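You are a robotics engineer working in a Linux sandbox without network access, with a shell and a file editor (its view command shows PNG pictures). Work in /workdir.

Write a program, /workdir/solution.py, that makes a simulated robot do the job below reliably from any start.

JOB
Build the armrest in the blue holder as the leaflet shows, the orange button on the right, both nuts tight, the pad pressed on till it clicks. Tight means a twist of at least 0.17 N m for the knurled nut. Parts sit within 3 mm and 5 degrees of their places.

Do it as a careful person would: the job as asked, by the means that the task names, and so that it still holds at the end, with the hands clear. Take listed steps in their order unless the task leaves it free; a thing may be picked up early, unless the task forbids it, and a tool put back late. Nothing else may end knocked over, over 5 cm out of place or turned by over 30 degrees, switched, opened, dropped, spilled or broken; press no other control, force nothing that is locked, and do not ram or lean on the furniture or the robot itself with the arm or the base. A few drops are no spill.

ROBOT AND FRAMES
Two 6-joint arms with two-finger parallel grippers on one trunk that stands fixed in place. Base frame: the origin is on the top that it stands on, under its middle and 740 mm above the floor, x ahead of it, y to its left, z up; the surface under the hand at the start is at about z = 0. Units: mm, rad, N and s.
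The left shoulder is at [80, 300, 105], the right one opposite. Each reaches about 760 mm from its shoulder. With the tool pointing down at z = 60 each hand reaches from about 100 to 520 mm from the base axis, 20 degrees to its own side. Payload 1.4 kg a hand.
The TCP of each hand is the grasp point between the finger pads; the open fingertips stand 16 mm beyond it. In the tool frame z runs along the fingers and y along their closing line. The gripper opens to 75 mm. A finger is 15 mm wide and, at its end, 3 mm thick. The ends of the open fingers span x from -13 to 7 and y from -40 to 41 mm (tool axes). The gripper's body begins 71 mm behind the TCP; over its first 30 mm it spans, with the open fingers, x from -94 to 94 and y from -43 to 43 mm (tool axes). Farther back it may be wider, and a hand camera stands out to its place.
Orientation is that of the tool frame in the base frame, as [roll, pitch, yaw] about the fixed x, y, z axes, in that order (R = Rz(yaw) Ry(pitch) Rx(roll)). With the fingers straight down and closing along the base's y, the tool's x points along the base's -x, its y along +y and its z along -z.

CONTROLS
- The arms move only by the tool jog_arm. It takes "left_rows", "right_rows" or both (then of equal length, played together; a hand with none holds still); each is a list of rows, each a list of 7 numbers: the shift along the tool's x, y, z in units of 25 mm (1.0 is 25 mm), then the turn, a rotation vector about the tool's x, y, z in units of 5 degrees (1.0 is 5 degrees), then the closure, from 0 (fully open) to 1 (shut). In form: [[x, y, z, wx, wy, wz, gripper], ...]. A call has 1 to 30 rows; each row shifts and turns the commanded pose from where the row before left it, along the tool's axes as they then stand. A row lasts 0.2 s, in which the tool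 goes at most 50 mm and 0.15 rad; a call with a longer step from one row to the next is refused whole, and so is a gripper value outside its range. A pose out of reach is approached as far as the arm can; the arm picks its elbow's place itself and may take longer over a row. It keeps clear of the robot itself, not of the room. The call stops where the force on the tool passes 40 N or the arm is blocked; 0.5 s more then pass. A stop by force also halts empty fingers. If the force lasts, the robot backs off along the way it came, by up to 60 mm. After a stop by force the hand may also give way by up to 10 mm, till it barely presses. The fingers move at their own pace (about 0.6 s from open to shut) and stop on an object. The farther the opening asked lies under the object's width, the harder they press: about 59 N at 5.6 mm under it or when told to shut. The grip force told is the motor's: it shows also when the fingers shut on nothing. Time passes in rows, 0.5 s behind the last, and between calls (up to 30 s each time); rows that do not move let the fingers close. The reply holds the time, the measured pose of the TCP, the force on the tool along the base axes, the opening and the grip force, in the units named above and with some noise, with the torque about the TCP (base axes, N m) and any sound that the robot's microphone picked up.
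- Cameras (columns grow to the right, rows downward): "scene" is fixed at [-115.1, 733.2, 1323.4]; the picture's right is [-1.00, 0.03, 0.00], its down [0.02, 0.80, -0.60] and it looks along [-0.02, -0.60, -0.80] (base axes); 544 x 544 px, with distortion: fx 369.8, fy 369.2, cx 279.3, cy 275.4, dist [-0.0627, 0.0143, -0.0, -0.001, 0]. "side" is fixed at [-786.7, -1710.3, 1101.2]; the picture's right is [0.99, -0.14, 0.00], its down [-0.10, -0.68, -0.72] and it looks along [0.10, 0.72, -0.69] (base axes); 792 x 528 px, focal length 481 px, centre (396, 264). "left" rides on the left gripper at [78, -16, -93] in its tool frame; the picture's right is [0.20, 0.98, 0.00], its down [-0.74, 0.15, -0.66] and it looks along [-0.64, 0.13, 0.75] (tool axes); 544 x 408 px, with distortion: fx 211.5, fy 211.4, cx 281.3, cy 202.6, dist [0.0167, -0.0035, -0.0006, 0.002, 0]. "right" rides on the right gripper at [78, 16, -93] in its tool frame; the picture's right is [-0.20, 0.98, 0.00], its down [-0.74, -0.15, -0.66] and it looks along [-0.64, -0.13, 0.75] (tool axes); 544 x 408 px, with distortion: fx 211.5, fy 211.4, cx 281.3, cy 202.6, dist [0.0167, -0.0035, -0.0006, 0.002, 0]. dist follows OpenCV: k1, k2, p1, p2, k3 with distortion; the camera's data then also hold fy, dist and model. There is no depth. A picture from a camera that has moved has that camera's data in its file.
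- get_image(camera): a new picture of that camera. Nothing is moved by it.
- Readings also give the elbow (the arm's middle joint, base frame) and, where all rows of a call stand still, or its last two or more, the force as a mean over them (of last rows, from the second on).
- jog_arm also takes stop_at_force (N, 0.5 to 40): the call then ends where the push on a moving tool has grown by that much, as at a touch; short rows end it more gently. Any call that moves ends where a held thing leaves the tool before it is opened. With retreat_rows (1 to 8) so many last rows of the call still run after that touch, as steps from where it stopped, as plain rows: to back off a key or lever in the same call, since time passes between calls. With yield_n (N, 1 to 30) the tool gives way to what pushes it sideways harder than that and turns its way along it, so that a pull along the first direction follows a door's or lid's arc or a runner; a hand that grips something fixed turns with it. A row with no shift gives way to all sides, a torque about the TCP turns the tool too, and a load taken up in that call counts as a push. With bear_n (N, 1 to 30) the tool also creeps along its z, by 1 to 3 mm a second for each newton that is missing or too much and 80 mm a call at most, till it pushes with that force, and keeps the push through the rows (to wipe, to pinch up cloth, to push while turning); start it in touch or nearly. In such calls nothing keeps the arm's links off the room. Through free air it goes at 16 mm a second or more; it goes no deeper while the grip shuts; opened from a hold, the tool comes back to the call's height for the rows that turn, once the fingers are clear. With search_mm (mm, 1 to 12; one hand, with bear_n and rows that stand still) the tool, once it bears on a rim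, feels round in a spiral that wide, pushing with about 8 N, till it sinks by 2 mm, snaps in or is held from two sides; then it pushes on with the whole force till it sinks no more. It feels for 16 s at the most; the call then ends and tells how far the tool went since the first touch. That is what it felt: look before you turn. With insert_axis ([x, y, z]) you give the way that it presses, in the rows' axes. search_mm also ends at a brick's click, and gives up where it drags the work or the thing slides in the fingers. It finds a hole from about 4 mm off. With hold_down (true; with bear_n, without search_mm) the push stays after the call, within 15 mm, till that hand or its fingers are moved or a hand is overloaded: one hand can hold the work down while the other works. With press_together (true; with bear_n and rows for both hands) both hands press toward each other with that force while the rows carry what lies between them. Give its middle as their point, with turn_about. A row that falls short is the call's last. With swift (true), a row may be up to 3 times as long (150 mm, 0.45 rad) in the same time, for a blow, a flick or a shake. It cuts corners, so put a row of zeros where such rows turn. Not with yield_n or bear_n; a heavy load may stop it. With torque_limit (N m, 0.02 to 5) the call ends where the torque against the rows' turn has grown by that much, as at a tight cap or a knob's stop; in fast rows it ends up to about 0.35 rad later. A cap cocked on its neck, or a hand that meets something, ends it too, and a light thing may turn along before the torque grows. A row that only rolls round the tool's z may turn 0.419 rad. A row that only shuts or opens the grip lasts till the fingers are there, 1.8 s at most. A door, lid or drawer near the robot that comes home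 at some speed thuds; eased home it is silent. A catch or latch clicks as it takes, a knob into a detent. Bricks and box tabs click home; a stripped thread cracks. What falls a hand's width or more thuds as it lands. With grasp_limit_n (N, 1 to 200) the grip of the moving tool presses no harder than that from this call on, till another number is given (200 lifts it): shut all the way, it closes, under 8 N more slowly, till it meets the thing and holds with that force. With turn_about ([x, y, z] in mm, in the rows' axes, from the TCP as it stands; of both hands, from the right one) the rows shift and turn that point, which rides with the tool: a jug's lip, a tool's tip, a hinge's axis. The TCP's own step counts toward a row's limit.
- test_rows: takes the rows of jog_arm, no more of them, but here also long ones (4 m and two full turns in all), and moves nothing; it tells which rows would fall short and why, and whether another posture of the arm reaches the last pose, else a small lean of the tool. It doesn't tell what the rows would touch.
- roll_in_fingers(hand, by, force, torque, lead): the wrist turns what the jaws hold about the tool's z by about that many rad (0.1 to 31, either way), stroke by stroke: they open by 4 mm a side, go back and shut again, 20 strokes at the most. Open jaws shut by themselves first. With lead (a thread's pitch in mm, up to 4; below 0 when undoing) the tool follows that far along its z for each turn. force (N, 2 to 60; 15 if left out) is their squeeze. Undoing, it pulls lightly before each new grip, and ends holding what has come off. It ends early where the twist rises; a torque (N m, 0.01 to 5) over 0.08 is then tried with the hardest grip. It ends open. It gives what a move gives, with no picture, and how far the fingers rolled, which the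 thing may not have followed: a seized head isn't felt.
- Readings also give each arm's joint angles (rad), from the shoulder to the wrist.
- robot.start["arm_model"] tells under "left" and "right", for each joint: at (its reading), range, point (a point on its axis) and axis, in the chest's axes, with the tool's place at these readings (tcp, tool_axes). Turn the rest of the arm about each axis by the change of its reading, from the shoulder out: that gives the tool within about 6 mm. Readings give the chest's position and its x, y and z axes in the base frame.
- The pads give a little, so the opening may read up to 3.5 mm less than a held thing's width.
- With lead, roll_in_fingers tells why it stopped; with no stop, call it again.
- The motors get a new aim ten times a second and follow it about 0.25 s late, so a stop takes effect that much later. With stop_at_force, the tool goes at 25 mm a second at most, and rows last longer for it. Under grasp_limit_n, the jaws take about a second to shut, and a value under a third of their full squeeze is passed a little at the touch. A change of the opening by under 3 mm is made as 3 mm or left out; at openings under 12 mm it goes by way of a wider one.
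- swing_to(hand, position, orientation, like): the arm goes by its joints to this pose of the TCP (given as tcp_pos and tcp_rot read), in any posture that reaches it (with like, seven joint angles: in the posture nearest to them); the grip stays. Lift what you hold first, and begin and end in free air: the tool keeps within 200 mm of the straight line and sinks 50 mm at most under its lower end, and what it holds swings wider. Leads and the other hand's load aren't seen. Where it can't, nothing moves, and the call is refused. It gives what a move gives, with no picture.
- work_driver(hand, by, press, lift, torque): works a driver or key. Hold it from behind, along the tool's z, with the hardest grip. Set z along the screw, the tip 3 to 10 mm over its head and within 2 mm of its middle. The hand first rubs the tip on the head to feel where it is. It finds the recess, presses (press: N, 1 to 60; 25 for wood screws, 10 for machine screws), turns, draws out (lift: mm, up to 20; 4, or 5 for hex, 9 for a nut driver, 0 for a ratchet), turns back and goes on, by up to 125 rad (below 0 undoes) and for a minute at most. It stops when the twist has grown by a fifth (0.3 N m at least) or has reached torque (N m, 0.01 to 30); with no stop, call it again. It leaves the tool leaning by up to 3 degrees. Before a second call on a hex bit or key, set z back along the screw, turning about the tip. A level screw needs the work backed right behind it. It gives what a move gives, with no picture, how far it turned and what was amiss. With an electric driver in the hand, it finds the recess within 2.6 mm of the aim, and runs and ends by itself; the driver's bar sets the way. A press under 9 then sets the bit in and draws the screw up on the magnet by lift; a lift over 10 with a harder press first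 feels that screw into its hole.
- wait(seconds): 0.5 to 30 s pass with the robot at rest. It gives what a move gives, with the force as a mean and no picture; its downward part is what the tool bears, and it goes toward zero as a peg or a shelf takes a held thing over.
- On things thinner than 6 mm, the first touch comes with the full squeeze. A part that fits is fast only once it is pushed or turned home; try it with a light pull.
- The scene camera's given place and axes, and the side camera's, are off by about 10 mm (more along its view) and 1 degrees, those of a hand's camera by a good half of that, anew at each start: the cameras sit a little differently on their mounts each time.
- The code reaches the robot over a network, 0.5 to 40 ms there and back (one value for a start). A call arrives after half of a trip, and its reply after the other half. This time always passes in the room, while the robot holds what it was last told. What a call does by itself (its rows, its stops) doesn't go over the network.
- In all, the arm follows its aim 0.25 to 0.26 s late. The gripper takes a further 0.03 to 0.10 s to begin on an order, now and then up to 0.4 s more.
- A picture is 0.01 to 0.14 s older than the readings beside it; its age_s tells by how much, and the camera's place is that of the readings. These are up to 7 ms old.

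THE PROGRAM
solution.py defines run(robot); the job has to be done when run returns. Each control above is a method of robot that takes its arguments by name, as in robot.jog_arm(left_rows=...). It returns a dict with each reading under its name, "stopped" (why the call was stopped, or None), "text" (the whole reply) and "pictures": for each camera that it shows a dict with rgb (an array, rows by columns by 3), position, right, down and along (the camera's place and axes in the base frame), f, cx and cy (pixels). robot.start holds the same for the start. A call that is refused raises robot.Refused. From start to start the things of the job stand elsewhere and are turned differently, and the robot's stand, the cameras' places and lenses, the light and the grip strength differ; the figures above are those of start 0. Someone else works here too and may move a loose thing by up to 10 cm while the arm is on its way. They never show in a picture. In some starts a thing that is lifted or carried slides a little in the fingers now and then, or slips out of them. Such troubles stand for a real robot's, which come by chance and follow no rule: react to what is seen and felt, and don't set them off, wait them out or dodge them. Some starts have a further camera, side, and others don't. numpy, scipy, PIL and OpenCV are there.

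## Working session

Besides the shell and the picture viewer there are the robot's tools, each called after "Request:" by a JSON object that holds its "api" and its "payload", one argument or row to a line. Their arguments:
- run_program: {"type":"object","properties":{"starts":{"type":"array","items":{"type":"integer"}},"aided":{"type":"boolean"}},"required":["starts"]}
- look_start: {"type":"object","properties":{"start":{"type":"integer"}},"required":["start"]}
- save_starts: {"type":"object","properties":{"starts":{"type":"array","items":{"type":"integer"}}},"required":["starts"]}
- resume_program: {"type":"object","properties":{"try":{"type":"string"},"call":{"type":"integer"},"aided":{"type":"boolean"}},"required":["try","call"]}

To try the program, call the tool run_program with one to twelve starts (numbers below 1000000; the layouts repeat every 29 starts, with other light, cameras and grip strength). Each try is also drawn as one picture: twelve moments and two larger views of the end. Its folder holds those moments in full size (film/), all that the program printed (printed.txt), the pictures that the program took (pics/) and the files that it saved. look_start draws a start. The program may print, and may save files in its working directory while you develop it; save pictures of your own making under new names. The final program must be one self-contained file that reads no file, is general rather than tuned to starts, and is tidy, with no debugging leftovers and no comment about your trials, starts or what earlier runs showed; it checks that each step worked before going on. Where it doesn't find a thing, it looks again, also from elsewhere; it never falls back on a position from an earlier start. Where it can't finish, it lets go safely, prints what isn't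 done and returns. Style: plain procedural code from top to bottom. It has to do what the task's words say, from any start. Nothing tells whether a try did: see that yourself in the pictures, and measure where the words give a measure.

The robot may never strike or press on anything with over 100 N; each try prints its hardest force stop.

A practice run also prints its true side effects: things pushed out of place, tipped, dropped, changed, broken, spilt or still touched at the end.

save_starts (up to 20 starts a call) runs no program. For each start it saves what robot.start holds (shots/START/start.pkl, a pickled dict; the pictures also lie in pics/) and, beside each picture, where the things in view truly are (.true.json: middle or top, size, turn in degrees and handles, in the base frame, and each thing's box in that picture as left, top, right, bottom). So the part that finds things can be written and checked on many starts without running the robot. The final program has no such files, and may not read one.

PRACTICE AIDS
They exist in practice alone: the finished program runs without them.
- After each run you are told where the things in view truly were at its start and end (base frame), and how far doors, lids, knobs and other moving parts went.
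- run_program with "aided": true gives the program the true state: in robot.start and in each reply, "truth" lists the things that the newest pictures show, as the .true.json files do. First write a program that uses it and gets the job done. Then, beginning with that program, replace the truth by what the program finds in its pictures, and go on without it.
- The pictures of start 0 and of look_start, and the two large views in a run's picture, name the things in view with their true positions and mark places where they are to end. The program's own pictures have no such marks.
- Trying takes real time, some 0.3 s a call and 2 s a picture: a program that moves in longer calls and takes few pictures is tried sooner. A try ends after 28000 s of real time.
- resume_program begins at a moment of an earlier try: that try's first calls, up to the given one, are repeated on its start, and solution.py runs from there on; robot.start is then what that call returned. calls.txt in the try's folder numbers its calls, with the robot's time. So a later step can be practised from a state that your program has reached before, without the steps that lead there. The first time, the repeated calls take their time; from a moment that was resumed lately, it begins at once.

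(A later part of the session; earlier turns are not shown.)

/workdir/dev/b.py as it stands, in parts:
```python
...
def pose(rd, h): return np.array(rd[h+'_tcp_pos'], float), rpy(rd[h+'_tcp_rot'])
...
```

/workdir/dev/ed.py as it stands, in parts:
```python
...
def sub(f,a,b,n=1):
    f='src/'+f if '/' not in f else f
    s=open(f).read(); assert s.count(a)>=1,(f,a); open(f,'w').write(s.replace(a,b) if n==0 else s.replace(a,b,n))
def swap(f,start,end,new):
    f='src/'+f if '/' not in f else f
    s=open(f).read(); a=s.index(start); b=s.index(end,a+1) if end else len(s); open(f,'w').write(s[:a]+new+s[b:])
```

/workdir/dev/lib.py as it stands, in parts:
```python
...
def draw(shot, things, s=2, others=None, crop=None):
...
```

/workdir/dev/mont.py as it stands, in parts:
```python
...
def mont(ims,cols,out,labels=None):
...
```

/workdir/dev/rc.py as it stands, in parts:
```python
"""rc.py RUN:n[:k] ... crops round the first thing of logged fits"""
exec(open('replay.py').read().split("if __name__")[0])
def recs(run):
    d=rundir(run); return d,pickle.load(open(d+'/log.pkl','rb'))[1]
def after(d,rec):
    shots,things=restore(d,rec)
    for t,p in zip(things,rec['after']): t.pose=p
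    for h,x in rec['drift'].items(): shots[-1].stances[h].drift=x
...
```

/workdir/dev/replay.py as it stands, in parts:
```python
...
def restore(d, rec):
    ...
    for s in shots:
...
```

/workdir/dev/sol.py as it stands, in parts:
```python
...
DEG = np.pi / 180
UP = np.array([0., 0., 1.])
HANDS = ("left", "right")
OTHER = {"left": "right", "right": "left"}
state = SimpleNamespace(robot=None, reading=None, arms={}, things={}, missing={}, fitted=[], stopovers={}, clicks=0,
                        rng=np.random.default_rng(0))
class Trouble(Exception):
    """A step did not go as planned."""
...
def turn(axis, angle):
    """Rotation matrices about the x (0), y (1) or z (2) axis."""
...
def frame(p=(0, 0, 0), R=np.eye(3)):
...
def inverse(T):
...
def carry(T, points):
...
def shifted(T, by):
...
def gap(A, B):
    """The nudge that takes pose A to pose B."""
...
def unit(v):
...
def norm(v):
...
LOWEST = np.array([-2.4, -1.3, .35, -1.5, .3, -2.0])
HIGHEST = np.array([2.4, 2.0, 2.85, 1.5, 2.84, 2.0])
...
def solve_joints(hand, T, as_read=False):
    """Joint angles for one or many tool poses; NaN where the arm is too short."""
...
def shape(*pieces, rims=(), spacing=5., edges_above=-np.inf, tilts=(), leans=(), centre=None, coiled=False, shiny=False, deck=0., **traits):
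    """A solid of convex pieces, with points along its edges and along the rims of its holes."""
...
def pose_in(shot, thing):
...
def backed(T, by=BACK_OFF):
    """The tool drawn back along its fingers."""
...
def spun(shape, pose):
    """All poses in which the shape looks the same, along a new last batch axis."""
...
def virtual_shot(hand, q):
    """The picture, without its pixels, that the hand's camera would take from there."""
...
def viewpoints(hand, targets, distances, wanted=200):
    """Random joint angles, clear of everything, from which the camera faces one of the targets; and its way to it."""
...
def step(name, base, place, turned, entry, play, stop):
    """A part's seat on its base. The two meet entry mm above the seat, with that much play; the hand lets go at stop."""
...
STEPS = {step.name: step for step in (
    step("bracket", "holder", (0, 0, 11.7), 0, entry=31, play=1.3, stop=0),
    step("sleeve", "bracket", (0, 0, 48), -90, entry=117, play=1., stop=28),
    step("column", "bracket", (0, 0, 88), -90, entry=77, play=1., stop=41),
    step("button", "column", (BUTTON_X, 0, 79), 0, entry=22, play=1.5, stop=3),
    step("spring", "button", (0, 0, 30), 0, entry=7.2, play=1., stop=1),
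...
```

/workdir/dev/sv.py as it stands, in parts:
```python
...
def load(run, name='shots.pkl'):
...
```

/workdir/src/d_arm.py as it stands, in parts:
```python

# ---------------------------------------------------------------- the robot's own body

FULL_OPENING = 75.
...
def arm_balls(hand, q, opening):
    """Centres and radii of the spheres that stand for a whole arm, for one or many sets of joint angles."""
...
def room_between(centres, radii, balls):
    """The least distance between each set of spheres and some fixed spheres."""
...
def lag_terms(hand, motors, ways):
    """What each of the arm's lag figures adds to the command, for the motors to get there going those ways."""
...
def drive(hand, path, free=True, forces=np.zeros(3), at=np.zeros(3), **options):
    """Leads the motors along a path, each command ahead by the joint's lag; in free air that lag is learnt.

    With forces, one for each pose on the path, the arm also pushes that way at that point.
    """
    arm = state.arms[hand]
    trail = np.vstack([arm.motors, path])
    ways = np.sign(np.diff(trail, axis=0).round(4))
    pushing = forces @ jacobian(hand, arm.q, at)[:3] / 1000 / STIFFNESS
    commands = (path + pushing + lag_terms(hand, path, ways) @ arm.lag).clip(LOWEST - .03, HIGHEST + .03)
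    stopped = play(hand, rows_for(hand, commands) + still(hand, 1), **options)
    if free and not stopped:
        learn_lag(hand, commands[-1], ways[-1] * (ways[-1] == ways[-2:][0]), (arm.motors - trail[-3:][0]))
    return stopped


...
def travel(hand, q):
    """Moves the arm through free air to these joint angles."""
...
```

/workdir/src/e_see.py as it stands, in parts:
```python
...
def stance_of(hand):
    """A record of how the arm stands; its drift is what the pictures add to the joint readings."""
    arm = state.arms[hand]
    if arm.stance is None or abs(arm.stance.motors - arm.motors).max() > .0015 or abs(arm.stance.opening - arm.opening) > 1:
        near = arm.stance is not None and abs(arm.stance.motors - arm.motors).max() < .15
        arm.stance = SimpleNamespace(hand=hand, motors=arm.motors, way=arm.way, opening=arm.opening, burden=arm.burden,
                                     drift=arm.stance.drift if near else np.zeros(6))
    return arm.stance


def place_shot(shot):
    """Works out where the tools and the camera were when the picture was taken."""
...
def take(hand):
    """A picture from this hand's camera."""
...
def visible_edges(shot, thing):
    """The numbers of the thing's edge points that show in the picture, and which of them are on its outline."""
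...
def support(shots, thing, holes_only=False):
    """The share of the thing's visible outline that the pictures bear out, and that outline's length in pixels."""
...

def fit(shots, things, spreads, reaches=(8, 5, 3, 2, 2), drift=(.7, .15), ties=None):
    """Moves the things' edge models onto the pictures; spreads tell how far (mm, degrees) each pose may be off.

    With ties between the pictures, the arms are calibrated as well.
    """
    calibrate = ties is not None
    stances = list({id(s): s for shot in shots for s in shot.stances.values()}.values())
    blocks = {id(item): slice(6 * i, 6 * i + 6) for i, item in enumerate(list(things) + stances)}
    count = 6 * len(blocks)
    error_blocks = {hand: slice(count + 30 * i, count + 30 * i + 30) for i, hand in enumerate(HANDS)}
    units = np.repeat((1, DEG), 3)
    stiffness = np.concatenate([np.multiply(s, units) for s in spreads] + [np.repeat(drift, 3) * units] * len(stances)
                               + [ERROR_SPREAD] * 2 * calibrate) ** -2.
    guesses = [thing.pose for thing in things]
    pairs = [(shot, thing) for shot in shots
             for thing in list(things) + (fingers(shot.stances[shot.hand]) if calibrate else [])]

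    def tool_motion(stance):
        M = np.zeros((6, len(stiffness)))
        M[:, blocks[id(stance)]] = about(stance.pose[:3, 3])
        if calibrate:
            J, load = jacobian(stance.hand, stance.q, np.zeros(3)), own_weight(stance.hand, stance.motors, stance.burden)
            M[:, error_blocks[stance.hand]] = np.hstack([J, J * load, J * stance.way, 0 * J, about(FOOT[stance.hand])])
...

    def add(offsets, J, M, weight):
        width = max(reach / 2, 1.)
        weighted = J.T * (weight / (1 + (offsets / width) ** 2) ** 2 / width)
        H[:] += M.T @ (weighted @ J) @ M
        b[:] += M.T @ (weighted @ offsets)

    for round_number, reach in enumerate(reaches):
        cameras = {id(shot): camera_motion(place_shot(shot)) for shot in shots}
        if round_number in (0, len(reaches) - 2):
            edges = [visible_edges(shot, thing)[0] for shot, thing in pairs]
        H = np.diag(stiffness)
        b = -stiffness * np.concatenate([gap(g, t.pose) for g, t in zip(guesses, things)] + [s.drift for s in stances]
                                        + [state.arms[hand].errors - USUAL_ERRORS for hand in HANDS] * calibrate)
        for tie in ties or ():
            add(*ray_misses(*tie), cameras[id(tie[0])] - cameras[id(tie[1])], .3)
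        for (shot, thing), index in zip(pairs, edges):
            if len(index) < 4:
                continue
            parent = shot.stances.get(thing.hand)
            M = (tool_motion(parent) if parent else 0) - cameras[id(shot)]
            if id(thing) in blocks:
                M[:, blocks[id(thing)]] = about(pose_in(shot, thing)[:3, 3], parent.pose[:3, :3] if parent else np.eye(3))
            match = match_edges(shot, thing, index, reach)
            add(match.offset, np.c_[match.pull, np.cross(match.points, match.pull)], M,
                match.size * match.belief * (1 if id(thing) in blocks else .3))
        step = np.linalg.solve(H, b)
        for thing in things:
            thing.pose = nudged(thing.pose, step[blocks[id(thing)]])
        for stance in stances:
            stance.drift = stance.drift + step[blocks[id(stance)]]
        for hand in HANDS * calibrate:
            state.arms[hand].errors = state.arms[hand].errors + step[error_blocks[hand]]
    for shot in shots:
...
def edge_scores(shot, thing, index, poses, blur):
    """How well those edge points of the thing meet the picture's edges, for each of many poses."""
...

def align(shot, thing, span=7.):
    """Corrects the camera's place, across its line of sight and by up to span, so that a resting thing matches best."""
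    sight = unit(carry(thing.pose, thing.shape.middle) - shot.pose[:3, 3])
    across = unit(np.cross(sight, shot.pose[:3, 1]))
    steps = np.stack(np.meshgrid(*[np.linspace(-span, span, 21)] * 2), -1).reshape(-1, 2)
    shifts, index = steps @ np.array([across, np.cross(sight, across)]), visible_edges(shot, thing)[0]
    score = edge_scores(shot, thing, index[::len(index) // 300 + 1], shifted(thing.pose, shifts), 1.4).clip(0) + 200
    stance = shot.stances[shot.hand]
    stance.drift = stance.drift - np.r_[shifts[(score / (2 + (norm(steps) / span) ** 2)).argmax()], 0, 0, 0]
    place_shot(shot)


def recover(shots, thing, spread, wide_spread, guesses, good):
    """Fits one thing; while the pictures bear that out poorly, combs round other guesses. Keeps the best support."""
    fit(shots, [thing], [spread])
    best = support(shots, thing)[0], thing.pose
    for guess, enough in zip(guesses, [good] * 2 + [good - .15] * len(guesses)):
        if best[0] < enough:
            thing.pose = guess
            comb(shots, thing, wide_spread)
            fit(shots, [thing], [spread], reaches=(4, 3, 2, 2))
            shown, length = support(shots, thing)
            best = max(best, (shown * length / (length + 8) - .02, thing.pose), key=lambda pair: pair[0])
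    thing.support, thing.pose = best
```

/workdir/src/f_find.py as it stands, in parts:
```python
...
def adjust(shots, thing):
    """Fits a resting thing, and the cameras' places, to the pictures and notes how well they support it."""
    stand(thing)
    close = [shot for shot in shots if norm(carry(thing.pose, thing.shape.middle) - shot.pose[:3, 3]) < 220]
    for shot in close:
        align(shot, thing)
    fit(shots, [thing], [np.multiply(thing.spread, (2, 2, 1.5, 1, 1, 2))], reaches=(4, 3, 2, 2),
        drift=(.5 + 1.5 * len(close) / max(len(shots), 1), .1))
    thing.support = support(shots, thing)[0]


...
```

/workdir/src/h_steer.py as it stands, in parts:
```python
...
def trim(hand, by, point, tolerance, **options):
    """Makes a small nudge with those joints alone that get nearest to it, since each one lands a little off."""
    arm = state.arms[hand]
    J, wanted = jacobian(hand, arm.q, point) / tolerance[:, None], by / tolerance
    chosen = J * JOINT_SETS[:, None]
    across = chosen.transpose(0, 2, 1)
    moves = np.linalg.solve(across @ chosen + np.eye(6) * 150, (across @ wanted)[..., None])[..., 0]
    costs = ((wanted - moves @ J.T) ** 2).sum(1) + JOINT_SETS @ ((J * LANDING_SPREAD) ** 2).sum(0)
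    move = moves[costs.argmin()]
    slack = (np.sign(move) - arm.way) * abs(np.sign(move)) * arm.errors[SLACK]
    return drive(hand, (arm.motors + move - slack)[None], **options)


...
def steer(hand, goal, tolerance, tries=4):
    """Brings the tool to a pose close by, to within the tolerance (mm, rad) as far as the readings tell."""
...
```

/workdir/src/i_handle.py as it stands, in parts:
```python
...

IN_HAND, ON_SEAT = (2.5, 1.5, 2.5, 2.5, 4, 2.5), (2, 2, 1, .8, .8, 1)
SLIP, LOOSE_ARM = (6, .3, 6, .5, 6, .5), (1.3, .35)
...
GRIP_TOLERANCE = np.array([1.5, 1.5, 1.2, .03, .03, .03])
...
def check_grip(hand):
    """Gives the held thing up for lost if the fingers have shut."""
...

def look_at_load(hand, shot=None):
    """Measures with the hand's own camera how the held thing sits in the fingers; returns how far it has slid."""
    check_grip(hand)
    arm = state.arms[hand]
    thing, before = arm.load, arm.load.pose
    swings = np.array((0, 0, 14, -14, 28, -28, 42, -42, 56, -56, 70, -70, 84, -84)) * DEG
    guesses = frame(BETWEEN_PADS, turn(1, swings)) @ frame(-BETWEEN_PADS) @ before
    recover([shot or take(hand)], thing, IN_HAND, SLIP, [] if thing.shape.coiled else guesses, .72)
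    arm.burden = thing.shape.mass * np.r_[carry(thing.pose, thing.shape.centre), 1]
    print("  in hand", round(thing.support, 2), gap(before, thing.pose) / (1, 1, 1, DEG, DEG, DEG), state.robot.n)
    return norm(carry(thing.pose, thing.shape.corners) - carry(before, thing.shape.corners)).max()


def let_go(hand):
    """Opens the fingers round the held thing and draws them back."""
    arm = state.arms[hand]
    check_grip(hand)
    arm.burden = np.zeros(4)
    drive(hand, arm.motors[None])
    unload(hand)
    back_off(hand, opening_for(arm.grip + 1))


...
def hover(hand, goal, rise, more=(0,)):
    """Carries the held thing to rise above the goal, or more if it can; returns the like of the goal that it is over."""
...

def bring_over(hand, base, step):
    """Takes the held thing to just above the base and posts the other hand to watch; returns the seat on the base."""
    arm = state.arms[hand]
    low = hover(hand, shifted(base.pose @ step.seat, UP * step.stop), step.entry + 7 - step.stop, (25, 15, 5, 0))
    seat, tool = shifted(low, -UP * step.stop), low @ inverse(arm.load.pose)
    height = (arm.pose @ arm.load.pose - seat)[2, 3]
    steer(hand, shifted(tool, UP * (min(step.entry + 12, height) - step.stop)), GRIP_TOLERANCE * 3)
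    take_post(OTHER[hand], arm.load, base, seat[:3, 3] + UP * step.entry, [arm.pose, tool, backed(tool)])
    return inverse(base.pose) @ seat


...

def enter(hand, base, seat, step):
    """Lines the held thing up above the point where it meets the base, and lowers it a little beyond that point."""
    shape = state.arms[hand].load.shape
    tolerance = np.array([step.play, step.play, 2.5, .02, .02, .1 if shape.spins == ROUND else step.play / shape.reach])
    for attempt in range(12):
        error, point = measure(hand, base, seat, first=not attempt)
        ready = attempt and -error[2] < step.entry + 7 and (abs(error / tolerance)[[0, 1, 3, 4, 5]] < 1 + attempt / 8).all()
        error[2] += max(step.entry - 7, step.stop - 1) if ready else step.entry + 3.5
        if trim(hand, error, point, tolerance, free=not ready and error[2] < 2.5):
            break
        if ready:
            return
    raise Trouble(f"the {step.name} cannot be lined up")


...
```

```bash
cd /workdir/dev; export OPENBLAS_NUM_THREADS=1; python mv.py 34:121 322 367; python - <<'E'
exec(open('rc.py').read().split("if __name__=='__main__':\n    ims")[0])
ims=[];lab=[]
d,F=recs('34:121')
for f in [f for f in F if len(f['things'])==2][-3:]:
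    shots,things=after(d,f); print(f['n'],gap(pose_in(shots[0],things[0]),things[1].pose@STEPS['bracket'].seat))
    for sh in shots: ims.append(draw(sh,things,s=1.1)); lab.append(sh.n)
mont(ims,2,'../view/a.png',lab)
E
```

```text
323 l 2 dc [ 24  -6   1   0 -42 -44] dm [ 12  -8  -1   7 -20 -12] c-m [  6 -38 -26 -60 -79 -31] dp [-5.2 -4.2  4. ] F [ 3.5  0.5 -5.7]
326 l 2 dc [ -9  -8  69 -61  49  40] dm [ -5 -11  41 -32   1   5] c-m [  2 -35   2 -88 -31   4] dp [-0.6  1.7 -8. ] F [4.5 0.4 0.3]
329 l 4 dc [-1  9 18 33 14  0] dm [  2 -17  17 -15   3   5] c-m [ -1  -8   3 -41 -20  -2] dp [-1.9  0.4 -0.5] F [5.6 1.9 4.5]
332 l 18 dc [  2 -17  17 -15   3 -12] dm [  2 -10   9  -7   1   0] c-m [ -1 -15  11 -49 -18 -14] dp [-1.2  0.1  0. ] F [2.2 1.3 1.5]
335 l 18 dc [  1 -10   9  -7   1  -1] dm [ 1 -6  6 -5  0  0] c-m [  0 -19  14 -52 -17 -15] dp [-0.6  0.1 -0.1] F [2.7 1.4 3.1]
338 l 3 dc [  21   36 -133   65   -2   33] dm [ 16  24 -72  51  11  26] c-m [  5  -8 -47 -38 -30  -7] dp [ 0.5 -3.6 12.1] F [ -5.5   0.6 -11.1]
341 l 2 dc [ -8  23  22 -48  -2 -51] dm [  1  24   0 -18   1 -23] c-m [ -4  -8 -25 -69 -33 -34] dp [ 6.4 -2.  -5.2] F [-2.2  1.  -5. ]
344 l 2 dc [  1 -13  -1  15   4  50] dm [ 0 -1  0  0  5 25] c-m [ -3 -20 -26 -54 -34  -9] dp [-0.8  0.5 -0.2] F [-0.2  1.3 -5.7]
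347 l 2 dc [ -1 -20   1   2 -60   9] dm [ -2  -4   0   5 -12   8] c-m [ -2 -36 -25 -57 -83  -8] dp [-2.3 -0.4  2.1] F [ 2.2  0.3 -4.1]
350 l 2 dc [  0  15  -1   5  22 -39] dm [ -1  -1   1  -3   2 -12] c-m [ -1 -20 -27 -50 -63 -35] dp [ 1.2  0.3 -0.2] F [-0.3  0.1 -5.1]
353 l 2 dc [-1  1  0 -2 34 -9] dm [ -2  -1   1  -3   2 -19] c-m [ -1 -19 -28 -49 -30 -25] dp [ 1.7  0.5 -0.3] F [ 0.8  0.2 -5.5]
356 l 2 dc [-3 21  0  0  4 32] dm [ 0  2  0 -1  4 15] c-m [ -4   0 -28 -47 -31  -8] dp [ 0.1  0.2 -0.9] F [-2.4  0.6 -5.3]
359 l 2 dc [  1 -44  75 -70   4 -14] dm [  1 -15  44 -41  -2  -3] c-m [ -4 -30   3 -76 -25 -20] dp [-0.9 -0.3 -7.3] F [5.  1.  1.2]
362 l 4 dc [ 5  5 16 23  8 14] dm [-1 -7  6 -2  1  0] c-m [  1 -18  13 -52 -18  -6] dp [-1.   0.7 -0.3] F [3.2 0.9 4.1]
365 l 18 dc [  0  -6   6  -2   2 -11] dm [-2 -8  9 -7 -1 -2] c-m [  2 -16  11 -47 -15 -16] dp [-0.5  0.5 -0.3] F [4.9 0.7 3.3]
361 [ -1.4    4.25 -29.13   0.02   0.     0.01]
364 [ -0.17   4.27 -29.56   0.     0.     0.01]
367 [  0.53 -25.79 -28.26  -0.2   -0.    -0.01]
```

View /workdir/view/a.png

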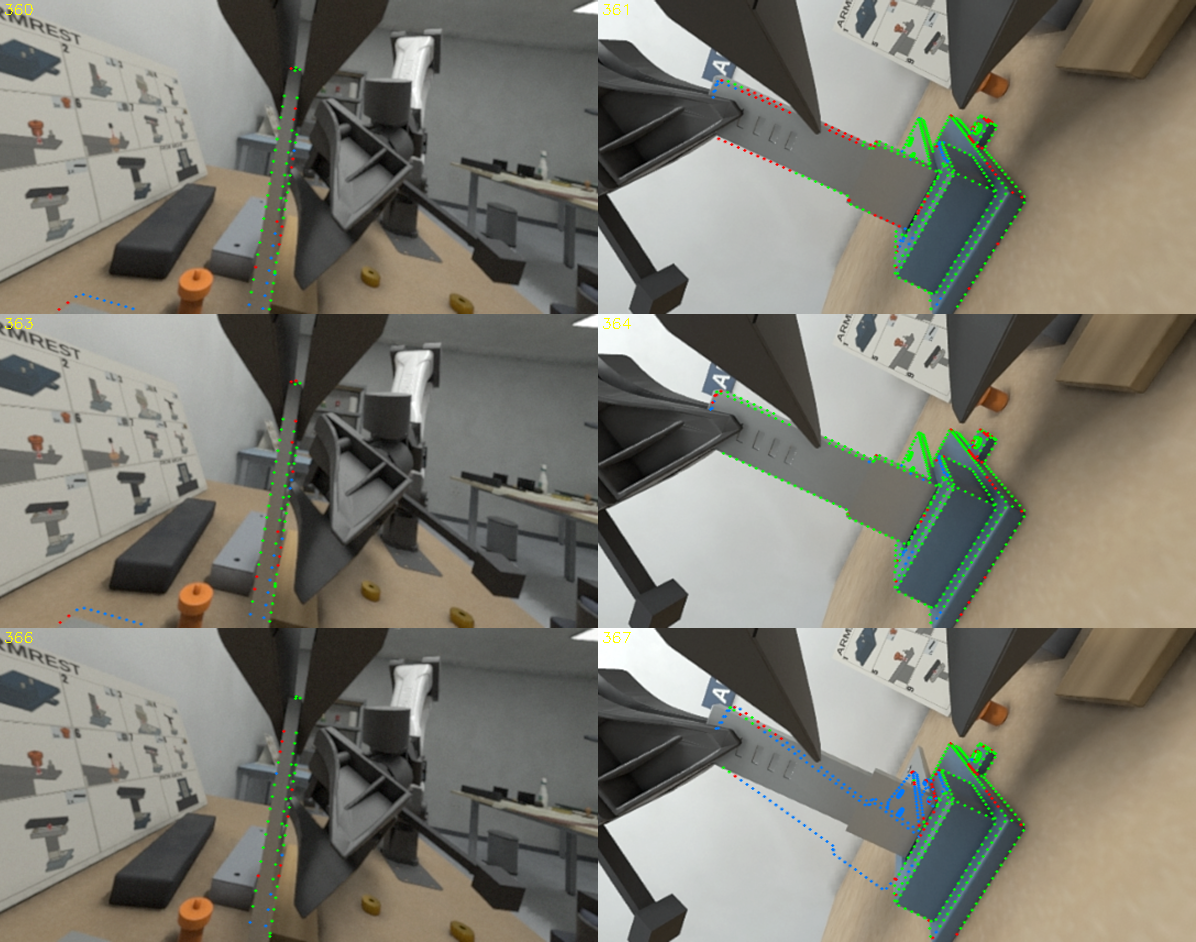

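```bash
cd /workdir/dev; export OPENBLAS_NUM_THREADS=1; for r in ../runs/03[12]_start*; do grep -h -B1 "seated .* nut" $r/log.txt | grep guide | cut -c1-100; done; H=28 Z=4.4 C=4 python rc.py 32:121:750,753,756,759 32:121:627,630; python mv.py 32:121 745 762
```

```text
  guide first nut [-0.  -0.9  0.7 -0.2 -0.7  3.4] [[0.93, 0.83], [0.16, 0.95]] 605
  guide second nut [ 0.9 -0.2 -0.2 -0.3  0.7  0.1] [[0.92, 0.58], [0.88, 0.79]] 932
  guide first nut [-0.1 -1.2 -0.4  0.5  0.9  3.8] [[0.89, 0.9], [0.54, 0.75]] 625
  guide first nut [ 0.   0.1  1.2  0.1  1.1 -4.7] [[0.7, 0.31], [0.83, 0.56]] 628
  guide first nut [-0.4  0.   0.1 -0.2 -0.3 -1.1] [[0.83, 0.74], [0.94, 0.82]] 570
  guide first nut [ 0.6 -0.7  0.2  1.5 -0.4  0. ] [[0.8, 0.54], [0.84, 0.87]] 742
  guide second nut [ 1.   0.6  0.3 -0.2  0.5 -0.3] [[0.89, 0.8], [0.8, 0.64]] 894
  guide first nut [ 1.3 -0.2  1.2  0.8  0.2  1.3] [[0.85, 0.84], [0.82, 0.88]] 522
  guide second nut [ 1.7  0.8  1.6 -1.2 -0.9 -2.4] [[0.91, 0.71], [0.85, 0.36]] 656
745 r 26 dc [ 2208   208   852 -1320   -16  -464] dm [ 2200   199   830 -1283    -9  -478] c-m [  4   5  13 -26   8   5] dp [ -44.1  620.3 -148.3] F [ 2.2 -1.1  3.2]
748 l 2 dc [  8 -22  69 -61  25  20] dm [  1 -31  78 -64  19  19] c-m [ -2  -8  13 -24  16  13] dp [  2.9   0.8 -11.7] F [ 2.5 -2.6  4.2]
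751 l 2 dc [  0   5 -12 -12   5 -11] dm [ 3 -1 -1 -7  9  0] c-m [ -5  -2   2 -28  12   2] dp [1.8 0.  1.1] F [ 0.   0.4 -1.3]
754 l 2 dc [  3 -52  91 -53 -10  19] dm [ -1 -49  75 -56  -2   7] c-m [  0  -5  17 -25   5  13] dp [-2.   0.7 -7.7] F [2.  0.5 4.4]
757 l 3 dc [ -55  -19   31  -25 -118 -127] dm [-52 -17  24 -28 -97 -98] c-m [ -4  -7  24 -22 -16 -15] dp [ 1.4  0.1 -0.5] F [ 1.1 -2.6  4.7]
760 l 2 dc [  2   6 -23  16  17  16] dm [-4 -1  1 -1 -4 -4] c-m [ 2  0  0 -5  5  4] dp [0.2 0.4 0.2] F [ 0.3  0.3 -1.1]
761 l 1 dc [0 0 0 0 0 0] dm [1 0 0 0 1 1] c-m [ 0  0  0 -5  4  3] dp [-0.1 -0.2  0. ] F [ 0.4  0.6 -1.2]
762 l 4 dc [ -35  -44 -148  181  -34  -31] dm [ -33  -37 -129  158  -22  -22] c-m [ -1  -6 -19  18  -8  -5] dp [-24.6  15.7  32. ] F [-1.4 -1.9 -4.5]
```

View /workdir/view/a.png

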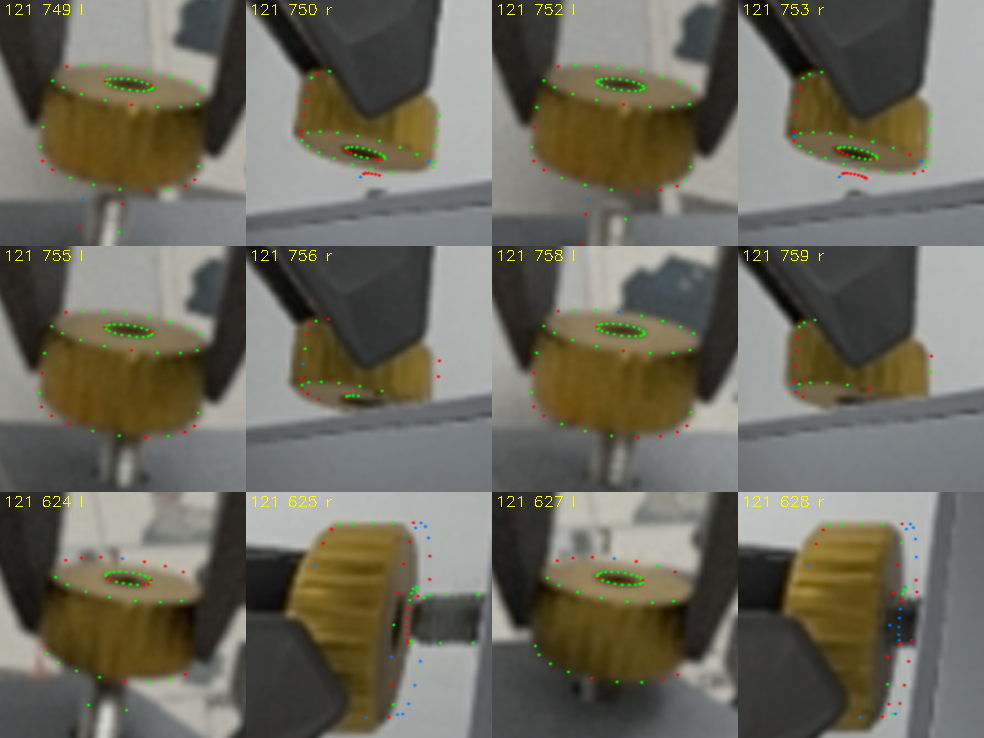

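```bash
cd /workdir/dev; cat > e.py <<'E'
from ed import *
# fit: inherited drift, blind depth
sub('e_see.py','abs(arm.stance.motors - arm.motors).max() < .15','abs(arm.stance.motors - arm.motors).max() < .35')
sub('e_see.py','''drift=(.7, .15), ties=None):
    """Moves the things' edge models onto the pictures; spreads tell how far (mm, degrees) each pose may be off.

    With ties between the pictures, the arms are calibrated as well.
''','''drift=(.7, .15), ties=None, blind=.01):
    """Moves the things' edge models onto the pictures; spreads tell how far (mm, degrees) each pose may be off.

    A thing's size in a picture tells its distance to within blind mm. With ties, the arms are calibrated as well.
''')
sub('e_see.py','''    guesses = [thing.pose for thing in things]
''','''    guesses, drifts = [thing.pose for thing in things], [stance.drift * (not calibrate) for stance in stances]
''')
sub('e_see.py','''    def add(offsets, J, M, weight):
        width = max(reach / 2, 1.)
        weighted = J.T * (weight / (1 + (offsets / width) ** 2) ** 2 / width)
''','''    def add(offsets, J, M, weight, sight=np.zeros(3)):
        width = max(reach / 2, 1.)
        weight, nearing = weight / (1 + (offsets / width) ** 2) ** 2 / width, J[:, :3] @ sight
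        weighted = J.T * weight
        weighted -= np.outer(weighted @ nearing, weight * nearing) / (weight @ nearing ** 2 + blind ** -2)
''')
sub('e_see.py','''[gap(g, t.pose) for g, t in zip(guesses, things)] + [s.drift for s in stances]
''','''[gap(guess, thing.pose) for guess, thing in zip(guesses, things)]
                                        + [stance.drift - usual for usual, stance in zip(drifts, stances)]
''')
sub('e_see.py','''(1 if id(thing) in blocks else .3))''','''(1 if id(thing) in blocks else .3), unit(match.points.mean(0) - shot.pose[:3, 3]))''')
swap('e_see.py','def align(','def recover(','''def align(shot, things, span=7.):
    """Shifts the camera, or the other hand if that holds them, across the line of sight until the things match best."""
    sight = unit(carry(pose_in(shot, things[0]), things[0].shape.middle) - shot.pose[:3, 3])
    across = unit(np.cross(sight, shot.pose[:3, 1]))
    steps = np.stack(np.meshgrid(*[np.linspace(-span, span, 21)] * 2), -1).reshape(-1, 2)
    shifts, score = steps @ np.array([across, np.cross(sight, across)]), 0
    for thing in things:
        index, axes = visible_edges(shot, thing)[0], shot.stances[thing.hand].pose[:3, :3] if thing.hand else np.eye(3)
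        stride = len(index) // 300 + 1
        score += stride * edge_scores(shot, thing, index[::stride], shifted(thing.pose, shifts @ axes), 1.4)
    best = shifts[((score.clip(0) + 200) / (2 + (norm(steps) / span) ** 2)).argmax()]
    stance = shot.stances[things[0].hand or shot.hand]
    stance.drift = stance.drift + np.r_[best if things[0].hand else -best, 0, 0, 0]
    place_shot(shot)


''')
sub('e_see.py','shown * length / (length + 8) - .02','shown * length / (length + 8) - .06')
sub('f_find.py','align(shot, thing)','align(shot, [thing])')
# take-up row
sub('d_arm.py','''    commands = (path + pushing + lag_terms(hand, path, ways) @ arm.lag).clip(LOWEST - .03, HIGHEST + .03)
''','''    commands = path + pushing + lag_terms(hand, path, ways) @ arm.lag
    taking_up_friction = commands[0] - path[0] + arm.motors
    commands = np.vstack([taking_up_friction, commands]).clip(LOWEST - .03, HIGHEST + .03)
''')
sub('h_steer.py','''    return drive(hand, (arm.motors + move - slack)[None], **options)''','''    return drive(hand, np.linspace(arm.motors, arm.motors + move - slack, int(min(norm(by[:3]) / 3, 3)) + 2)[1:], **options)''')
swap('i_handle.py','IN_HAND, ON_SEAT','# ------','''IN_HAND, SLIP = (2.5, 1.5, 2.5, 2.5, 4, 2.5), (6, .3, 6, .5, 6, .5)
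ON_SEAT, NEW_STANCE, SAME_STANCE = (.5, .5, .2, .2, .2, .4), (3, .45), (1.2, .25)
BETWEEN_PADS = np.array([0., 0., 5.])


def assembly():
    """The holder and the parts that have been fitted, the last one first."""
    return [state.things[name] for name in ["holder", *state.fitted][::-1]]


def share_seen(shot, thing, point, radius):
    """The share of the thing's edges round about a point that the camera sees."""
    weights = thing.shape.length / (1 + (norm(carry(pose_in(shot, thing), thing.shape.at) - point) / radius) ** 4)
    return weights[visible_edges(shot, thing)[0]].sum() / weights.sum()


def take_post(hand, base, joint, tool_poses, first_eye):
    """Puts this hand where its camera sees the joint from another side than the first eye does.

    It keeps clear of the other hand at those poses.
    """
    worker = state.arms[OTHER[hand]]
    thing, first_sight = worker.load, unit(joint - first_eye)
    centres, radii = arm_balls(worker.hand, solve_joints(worker.hand, np.array(tool_poses)), FULL_OPENING)
    swept = np.column_stack([centres[:, 1::2].reshape(-1, 3), np.tile(radii[1::2], len(centres))])
    outline = carry(np.array(tool_poses) @ thing.pose, thing.shape.outline).reshape(-1, 3)
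    swept = np.vstack([swept[np.isfinite(swept[:, 0])], np.c_[outline, np.full(len(outline), 12)]])
    for distances in ((130, 220), (190, 300), (280, 420)):
        q, sights = viewpoints(hand, joint[None], distances, 300)
        clear = room_between(*arm_balls(hand, q, state.arms[hand].opening), swept) > 20
        q, sights = q[clear], sights[clear]
        sideways = np.cross(unit(sights), first_sight)
        worth = (norm(sideways) + 2 * abs(sideways[:, 2])) * norm(sights[:, :2]) / norm(sights) ** 2
        ranked = []
        for i in np.argsort(-worth)[:30]:
            shot = virtual_shot(hand, q[i])
            seen = [share_seen(shot, part, joint, 10 + thing.shape.reach / 2) for part in (thing, base)]
            ranked.append((worth[i] * np.prod(seen), i))
        for merit, i in sorted(ranked, reverse=True)[:3]:
            try:
                if merit > 0:
                    return travel(hand, q[i])
            except Trouble:
                continue
    return None


def fit_at_assembly(shots, thing, spread, fresh):
    """Fits a thing, and the cameras' places, to pictures that show it near the assembly."""
    built = assembly()
    for shot in shots if fresh else ():
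        align(shot, built)
    fit(shots, [thing, *built], [spread] + [ON_SEAT] * len(built), (6, 4, 3, 2, 2) if fresh else (5, 3, 2, 2),
        NEW_STANCE if fresh else SAME_STANCE, blind=10)


''')
swap('i_handle.py','def look_at_load(','def let_go(','''def look_at_load(hand, shots=None):
    """Measures, by default with the hand's own camera, how the held thing sits in the fingers; returns how far it has slid."""
    check_grip(hand)
    arm = state.arms[hand]
    thing, before = arm.load, arm.load.pose
    swings = np.array((0, 0, 14, -14, 28, -28, 42, -42, 56, -56, 70, -70, 84, -84)) * DEG
    guesses = frame(BETWEEN_PADS, turn(1, swings)) @ frame(-BETWEEN_PADS) @ before
    recover(shots or [take(hand)], thing, IN_HAND, SLIP, [] if thing.shape.coiled else guesses, .72)
    arm.burden = thing.shape.mass * np.r_[carry(thing.pose, thing.shape.centre), 1]
    print("  in hand", round(thing.support, 2), gap(before, thing.pose) / (1, 1, 1, DEG, DEG, DEG), state.robot.n)
    return norm(carry(thing.pose, thing.shape.corners) - carry(before, thing.shape.corners)).max()


''')
swap('i_handle.py','def bring_over(','def enter(','''def worst_support(shots, thing):
    """The support for the thing in that picture which shows enough of it and bears it out least."""
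    return min([shown for shown, length in (support([shot], thing) for shot in shots) if length > 40], default=1.)


def locate(hand, shots, fresh):
    """Finds where the held thing is against the assembly, in pictures of which the first is the hand's own."""
    thing, stance, best = state.arms[hand].load, shots[0].stances[hand], (-1,)
    for attempt in range(3):
        if attempt == 2 and not thing.shape.coiled:
            look_at_load(hand, shots)
        for shot in shots[1:] if attempt else ():
            align(shot, [thing], 11)
        fit_at_assembly([place_shot(shot) for shot in shots], thing, np.multiply(IN_HAND, .5), fresh)
        merit = worst_support(shots, thing) - .04 * attempt
        if merit > best[0]:
            best = merit, thing.pose, stance.drift
        _, thing.pose, stance.drift = best
        if best[0] > (.45 if thing.shape.coiled else .64):
            break
    return pose_in(place_shot(shots[0]), thing)


def bring_over(hand, base, step):
    """Takes the held thing to just above the base and posts the other hand to watch; returns the seat on the base."""
    arm, watcher = state.arms[hand], OTHER[hand]
    low = hover(hand, shifted(base.pose @ step.seat, UP * step.stop), step.entry + 7 - step.stop, (25, 15, 5, 0))
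    seat, tool = shifted(low, -UP * step.stop), low @ inverse(arm.load.pose)
    height, joint = (arm.pose @ arm.load.pose - seat)[2, 3], seat[:3, 3] + UP * step.entry
    steer(hand, shifted(tool, UP * (min(step.entry + 12, height) - step.stop)), GRIP_TOLERANCE * 3)
    seat, shots = inverse(base.pose) @ seat, [take(hand)]
    for _ in range(1 if support(shots, base)[1] > 80 else 2):
        take_post(watcher, base, joint, [arm.pose, tool, backed(tool)], shots[-1].pose[:3, 3])
        shots.append(take(watcher))
    return seat, shots


def measure(hand, base, seat, first_shots=None):
    """Looks with both cameras; returns the nudge that would seat the held thing, and where that thing is."""
    check_grip(hand)
    thing, shots = state.arms[hand].load, first_shots or [take(hand), take(OTHER[hand])]
    now = locate(hand, shots, fresh=bool(first_shots))
    error = gap(now, base.pose @ seat)
    print("  guide", thing.name, (error / (1, 1, 1, DEG, DEG, DEG)).round(1), [[float(round(support([s], t)[0], 2)) for s in shots] for t in (thing, base)], state.robot.n)
    if norm(error[:2]) > 30 or norm(error[3:5]) > 14 * DEG:
        raise Trouble(f"the {thing.name} has slid in the fingers")
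    return error, now[:3, 3]


''')
E
python e.py; cd ..; python dev/build.py; cd dev
cat > rm.py <<'E'
"""rm.py RUN part: replays the measurements of a step with the present code"""
exec(open('rc.py').read().split("if __name__=='__main__':\n    ims")[0])
import io,contextlib
np.set_printoptions(precision=1,suppress=True,linewidth=200)
def nominal():
    for n in state.fitted:
        st=STEPS[n]; seats=spun(state.things[n].shape,state.things[st.base].pose@st.seat); state.things[n].pose=seats[(seats[:,:3,0]@state.things[n].pose[:3,0]).argmax()]
ims=[];lab=[]
for a in sys.argv[1:]:
  run,s,part,*lim=a.split(':'); d,F=recs(run+':'+s)
  R=[f for f in F if len(f['things'])>=2 and f['things'][0].startswith(part) and pickle.loads(f['state'])[1][f['things'][0]]['hand']]
  if lim: R=[f for f in R if int(lim[0])<=f['n']<=int(lim[1])]
  last=None
  for f in R:
    shots,things=after(d,f); st=STEPS[things[0].name]; hand=things[0].hand
    now=pose_in(shots[0],things[0]); seats=spun(things[0].shape,things[1].pose@st.seat); k=(seats[:,:3,0]@now[:3,0]).argmax()
    old=gap(now,seats[k]); so=[support([x],things[0])[0] for x in shots]
    fresh=last is None or f['n']-last[0]>3
    shots,things=restore(d,f)
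    if fresh: nominal()
    else:
        for n,p in last[1].items(): state.things[n].pose=p
    for h in HANDS: shots[0].stances[h].drift=np.zeros(6) if fresh else last[2][h]
    shots[1].stances=shots[0].stances
    state.robot=SimpleNamespace(n=f['n'])
    with contextlib.redirect_stdout(io.StringIO()): now=locate(hand,[place_shot(x) for x in shots],fresh)
    e=gap(now,spun(things[0].shape,things[1].pose@st.seat)[k]); u=(1,1,1,DEG,DEG,DEG)
    last=f['n'],{n:t.pose for n,t in state.things.items()},{h:shots[0].stances[h].drift for h in HANDS}
    print(f['n'],'F' if fresh else ' ','old',(old/u)[:5],f'{so[0]:.2f} {so[1]:.2f}','new',(e/u)[:5],' '.join(f'{support([x],t)[0]:.2f}' for t in things[:2] for x in shots),last[2][hand][:3])
    if os.environ.get('H'):
        for sh in shots: h=int(os.environ['H']); ims.append(draw(sh,[things[0]]+assembly(),s=120/h,crop=(carry(now,things[0].shape.middle),2*h,2*h))); lab.append(sh.n)
if ims: mont(ims,4,'../view/a.png',lab)
E
export OPENBLAS_NUM_THREADS=1; time python rm.py 32:121:second 32:121:first 32:125:column:270:345 32:139:bracket:160:215
```

```text
747 F old [  5.2   0.7 -20.5  -0.9  -0.9] 0.83 0.39 new [  3.3  -1.1 -22.6  -0.4  -0.7] 0.90 0.88 0.41 0.87 [-1.1 -1.   1.3]
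750   old [ 2.7  0.4 -8.3 -1.  -1.4] 0.81 0.76 new [  2.2  -3.1 -11.4  -0.2   0.5] 0.85 0.86 0.42 0.81 [-1.6 -0.8  1.3]
753   old [-0.1 -0.3 -9.3 -1.3 -1.2] 0.82 0.78 new [  0.7  -3.6 -12.6  -0.3   1.3] 0.89 0.82 0.42 0.82 [-1.1 -0.6  1.3]
756   old [ 0.9 -0.6 -2.3 -0.3 -0.3] 0.81 0.41 new [ 1.8 -4.3 -5.7  0.8  2.6] 0.88 0.82 0.48 0.82 [-0.8 -0.4  1.2]
759   old [-0.2 -0.4 -2.1  0.9  1.3] 0.78 0.50 new [ 0.3 -3.9 -5.3  2.1  4. ] 0.85 0.79 0.45 0.82 [-0.5 -0.1  1.4]
607 F old [  0.4   1.8 -17.1   0.3   1. ] 0.80 0.22 new [  3.3   1.5 -18.9  -0.4   1.5] 0.79 0.89 0.78 0.68 [-1.  -0.1  1.6]
610   old [ 0.2  0.9 -8.3 -0.1  0.6] 0.84 0.31 new [ 2.9  0.4 -9.7 -0.8  0.9] 0.83 0.89 0.84 0.60 [-1.5 -0.6  1.3]
613   old [-0.   0.8 -7.5 -0.7  1.2] 0.83 0.26 new [ 2.6  0.  -9.6 -1.   1.1] 0.81 0.91 0.85 0.63 [-1.2 -0.5  1.6]
616   old [-0.1  2.  -3.3  0.5  1. ] 0.80 0.05 new [ 2.6  1.5 -5.3  0.5  1.3] 0.82 0.82 0.87 0.58 [-1.9 -0.2  1.4]
619   old [ 2.   3.6 -7.7  0.3  0.7] 0.82 0.42 new [ 2.6  3.2 -9.4 -0.4  0.5] 0.81 0.85 0.86 0.64 [-0.7 -0.2  1.7]
622   old [ 1.6 -1.2 -6.3  0.4  1.4] 0.75 0.49 new [ 2.1 -1.1 -7.6 -0.8  0.7] 0.76 0.81 0.87 0.63 [-0.9 -0.1  1.4]
625   old [-0.1  0.9 -5.6  0.3  1.1] 0.65 0.40 new [ 0.4  0.9 -7.  -1.4 -0.2] 0.73 0.84 0.91 0.65 [-1.3 -0.5  1.5]
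628   old [0.  0.1 1.2 0.1 1.1] 0.70 0.31 new [ 0.1  0.4 -0.1 -1.   0.2] 0.76 0.75 0.88 0.63 [-1.5 -0.4  1.2]
275 F old [ -2.7  -2.9 -91.3  -0.4   0.2] 0.74 0.40 new [ -3.6  -7.5 -94.1  -2.9   0.2] 0.67 0.88 0.00 0.80 [ 0.6 -0.  -1. ]
278   old [  0.1   1.2 -80.4   1.3  -0.8] 0.74 0.39 new [ -0.8  -3.7 -83.6  -1.6  -0.7] 0.64 0.88 0.00 0.80 [ 0.4  0.1 -0.4]
281   old [  0.6   1.  -80.2   1.2  -0.7] 0.73 0.42 new [ -0.4  -3.2 -82.3  -1.3  -0.8] 0.65 0.89 0.00 0.81 [ 0.5 -0.  -0.6]
284   old [ -1.4  -1.  -76.    0.6   0.1] 0.75 0.49 new [ -2.5  -6.  -78.   -2.    0.1] 0.62 0.90 0.00 0.75 [ 0.4 -0.2 -0.5]
287   old [ -1.4  -2.3 -81.3  -0.2   0.2] 0.76 0.46 new [ -2.1  -6.5 -82.4  -2.2   0.2] 0.65 0.87 0.00 0.79 [ 0.2 -0.   0. ]
290   old [ -0.6  -4.2 -82.2  -1.2   0.1] 0.75 0.86 new [ -1.   -5.4 -81.6  -1.8  -0.2] 0.66 0.84 0.00 0.81 [ 0.4 -0.2 -0.4]
293   old [ -0.9  -0.6 -80.1  -0.7   0.2] 0.72 0.89 new [ -0.8  -1.6 -79.   -1.   -0.3] 0.66 0.80 0.00 0.77 [ 0.4 -0.1 -0.5]
296   old [  0.4   0.2 -78.1  -0.5  -0.1] 0.74 0.88 new [  0.5  -0.9 -77.1  -0.7  -0.5] 0.67 0.76 0.00 0.78 [ 0.4 -0.2 -0.5]
299   old [  1.4   0.5 -74.8  -0.2  -0.5] 0.72 0.87 new [  1.4  -0.6 -73.7  -0.5  -0.9] 0.65 0.76 0.00 0.77 [ 0.5 -0.3 -0.9]
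302   old [  1.5   0.5 -74.7  -0.2  -0.4] 0.72 0.88 new [  1.5  -0.6 -73.7  -0.5  -0.9] 0.66 0.76 0.00 0.78 [ 0.5 -0.3 -0.9]
305   old [ -0.8   0.5 -81.5  -0.4  -0.1] 0.72 0.88 new [ -1.   -0.6 -80.6  -0.7  -0.6] 0.65 0.82 0.00 0.81 [ 0.4 -0.1 -0.3]
308   old [ -0.6  -0.6 -85.3  -0.7  -0.1] 0.72 0.89 new [ -0.7  -1.7 -84.1  -1.   -0.7] 0.67 0.79 0.00 0.80 [ 0.3 -0.1 -0.1]
311   old [  0.4   0.  -76.    1.   -1.3] 0.72 0.87 new [ -0.1  -0.9 -74.9   0.6  -1.9] 0.65 0.81 0.00 0.77 [ 0.4 -0.2 -0.5]
314   old [  0.5  -0.1 -76.    0.7  -1. ] 0.69 0.87 new [ -0.   -1.1 -75.    0.3  -1.6] 0.65 0.82 0.00 0.77 [ 0.4 -0.2 -0.5]
317   old [  0.5   0.5 -75.7  -0.1  -0.1] 0.69 0.88 new [ -0.2  -0.5 -74.8  -0.6  -0.9] 0.65 0.84 0.00 0.75 [ 0.4 -0.2 -0.5]
326 F old [ -2.   -0.4 -85.1   0.4  -0.3] 0.74 0.30 new [ -4.9  -4.6 -81.8  -0.7  -0.9] 0.74 0.73 0.00 0.70 [ 2.7  5.5 -3. ]
329   old [ -4.5  -2.2 -84.4   0.1  -0.1] 0.74 0.52 new [ -4.5  -5.8 -81.9  -0.9  -0.3] 0.77 0.69 0.00 0.72 [ 2.5  5.5 -2.3]
332   old [ -2.5  -6.  -85.6  -1.1  -0.4] 0.71 0.77 new [ -2.1  -7.1 -83.2  -1.3  -0.7] 0.72 0.72 0.00 0.72 [ 2.4  5.6 -2. ]
335   old [ -0.5  -0.  -81.7   0.   -0.9] 0.72 0.87 new [  0.1  -0.7 -79.5  -0.1  -1.1] 0.73 0.68 0.00 0.72 [ 2.3  5.7 -1.6]
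338   old [ -2.    0.6 -74.3   1.   -0.3] 0.74 0.76 new [ -0.8  -0.4 -72.3   0.4  -1.1] 0.62 0.71 0.00 0.75 [ 2.2  5.6 -1.3]
341   old [ -2.4   0.8 -74.6  -1.2   1.2] 0.73 0.87 new [  0.1  -0.6 -72.8  -1.6   0.4] 0.62 0.68 0.00 0.75 [ 2.   5.6 -0.7]
344   old [ -3.    1.9 -81.1  -1.3   1.3] 0.74 0.87 new [ -1.8   1.5 -80.8  -1.7   0.4] 0.71 0.86 0.00 0.77 [2.3 5.6 0.1]
162 F old [  3.7   0.1 -42.8  -0.5  -0.5] 0.78 0.43 new [  2.2  -2.3 -43.6  -0.4  -0.2] 0.69 0.72 0.00 0.77 [1.2 2.8 0.5]
165   old [  2.2   1.  -34.4   0.5  -1.1] 0.83 0.41 new [  0.8  -1.5 -35.2   0.5  -0.8] 0.76 0.69 0.00 0.78 [1.2 2.7 0.7]
168   old [  1.5   0.9 -34.5   0.6  -0.8] 0.83 0.44 new [ -0.   -1.5 -35.1   0.6  -0.6] 0.84 0.71 0.00 0.77 [1.2 2.7 0.6]
171   old [  4.    1.3 -24.2   0.5  -1. ] 0.84 0.40 new [  2.   -0.9 -25.1   0.6  -0.7] 0.83 0.66 0.00 0.77 [1.3 2.7 0.6]
174   old [  4.9   3.1 -29.1   0.8  -1.6] 0.82 0.45 new [  3.2   0.8 -29.9   0.9  -1.3] 0.80 0.75 0.00 0.77 [1.2 2.8 0.2]
177   old [  0.7  -0.3 -35.5  -0.3  -0. ] 0.83 0.43 new [ -1.1  -2.6 -36.7  -0.2   0.3] 0.82 0.67 0.00 0.79 [1.2 2.8 0.2]
180   old [  0.2   0.2 -28.7   0.4  -0.7] 0.83 0.44 new [ -1.9  -2.1 -30.6   0.4  -0.2] 0.82 0.77 0.00 0.71 [1.7 2.8 1.5]
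183   old [ -0.4   0.1 -28.4  -0.2  -0.7] 0.83 0.44 new [ -2.4  -2.1 -30.4  -0.1  -0.4] 0.80 0.78 0.00 0.70 [1.6 2.6 1.6]
186   old [ -0.9   0.  -28.    0.1   0.3] 0.85 0.41 new [ -2.5  -2.7 -30.2   0.    0.6] 0.80 0.76 0.00 0.72 [1.5 2.2 1.9]
189   old [ -0.4  -0.3 -28.6   0.4   0.1] 0.82 0.45 new [ -1.6  -3.2 -30.7   0.2   0.3] 0.75 0.73 0.00 0.71 [1.3 1.7 1.9]
192   old [  1.1   2.2 -29.    0.7  -0.8] 0.85 0.43 new [  0.1  -0.4 -31.6   0.8  -0.6] 0.79 0.79 0.00 0.69 [1.2 1.7 1.4]
195   old [  3.1   1.2 -34.5   0.1  -0.6] 0.82 0.42 new [  1.4  -1.1 -36.6   0.3  -0.3] 0.79 0.78 0.00 0.69 [1.1 1.7 0.9]
198   old [  1.1   1.  -34.6   0.2  -0.4] 0.84 0.41 new [ -0.4  -1.5 -36.8   0.3  -0. ] 0.74 0.77 0.00 0.70 [1.2 1.8 1. ]
201   old [  0.2   0.4 -28.1   0.2  -0.2] 0.83 0.47 new [ -1.3  -1.8 -29.6   0.3   0.1] 0.75 0.76 0.00 0.69 [1.2 1.8 0.9]
204   old [  0.5   0.1 -28.    0.1  -0.2] 0.84 0.45 new [ -0.6  -3.  -29.2   0.    0.2] 0.75 0.76 0.00 0.69 [1.  1.4 1.2]
207   old [ -0.4   0.5 -27.7  -0.3   0.5] 0.80 0.46 new [ -1.8  -1.9 -29.4  -0.    0.7] 0.78 0.76 0.00 0.68 [0.8 1.  1.2]
210   old [  0.1   0.1 -28.1  -0.1   0.5] 0.86 0.46 new [ -0.8  -2.5 -29.3   0.1   0.8] 0.81 0.75 0.00 0.68 [0.6 0.7 0.9]
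213   old [ -1.   -1.1 -28.6  -0.6   0.6] 0.87 0.44 new [ -0.9  -2.5 -30.5   0.4   0.5] 0.79 0.72 0.00 0.68 [ 0.1 -0.   2. ]
real	0m15.196s
user	0m11.988s
sys	0m0.369s
```

```bash
cd /workdir/dev; export OPENBLAS_NUM_THREADS=1; cat >> rm.py <<'E'
if os.environ.get('FULL'): mont([draw(sh,[things[0]]+assembly(),s=2) for sh in shots],1,'../view/a.png',[0,1])
E
FULL=1 python rm.py 32:125:column:326:341 | tail -1
```

```text
341   old [ -2.4   0.8 -74.6  -1.2   1.2] 0.73 0.87 new [  0.1  -0.6 -72.8  -1.6   0.4] 0.62 0.68 0.00 0.75 [ 2.   5.6 -0.7]
```

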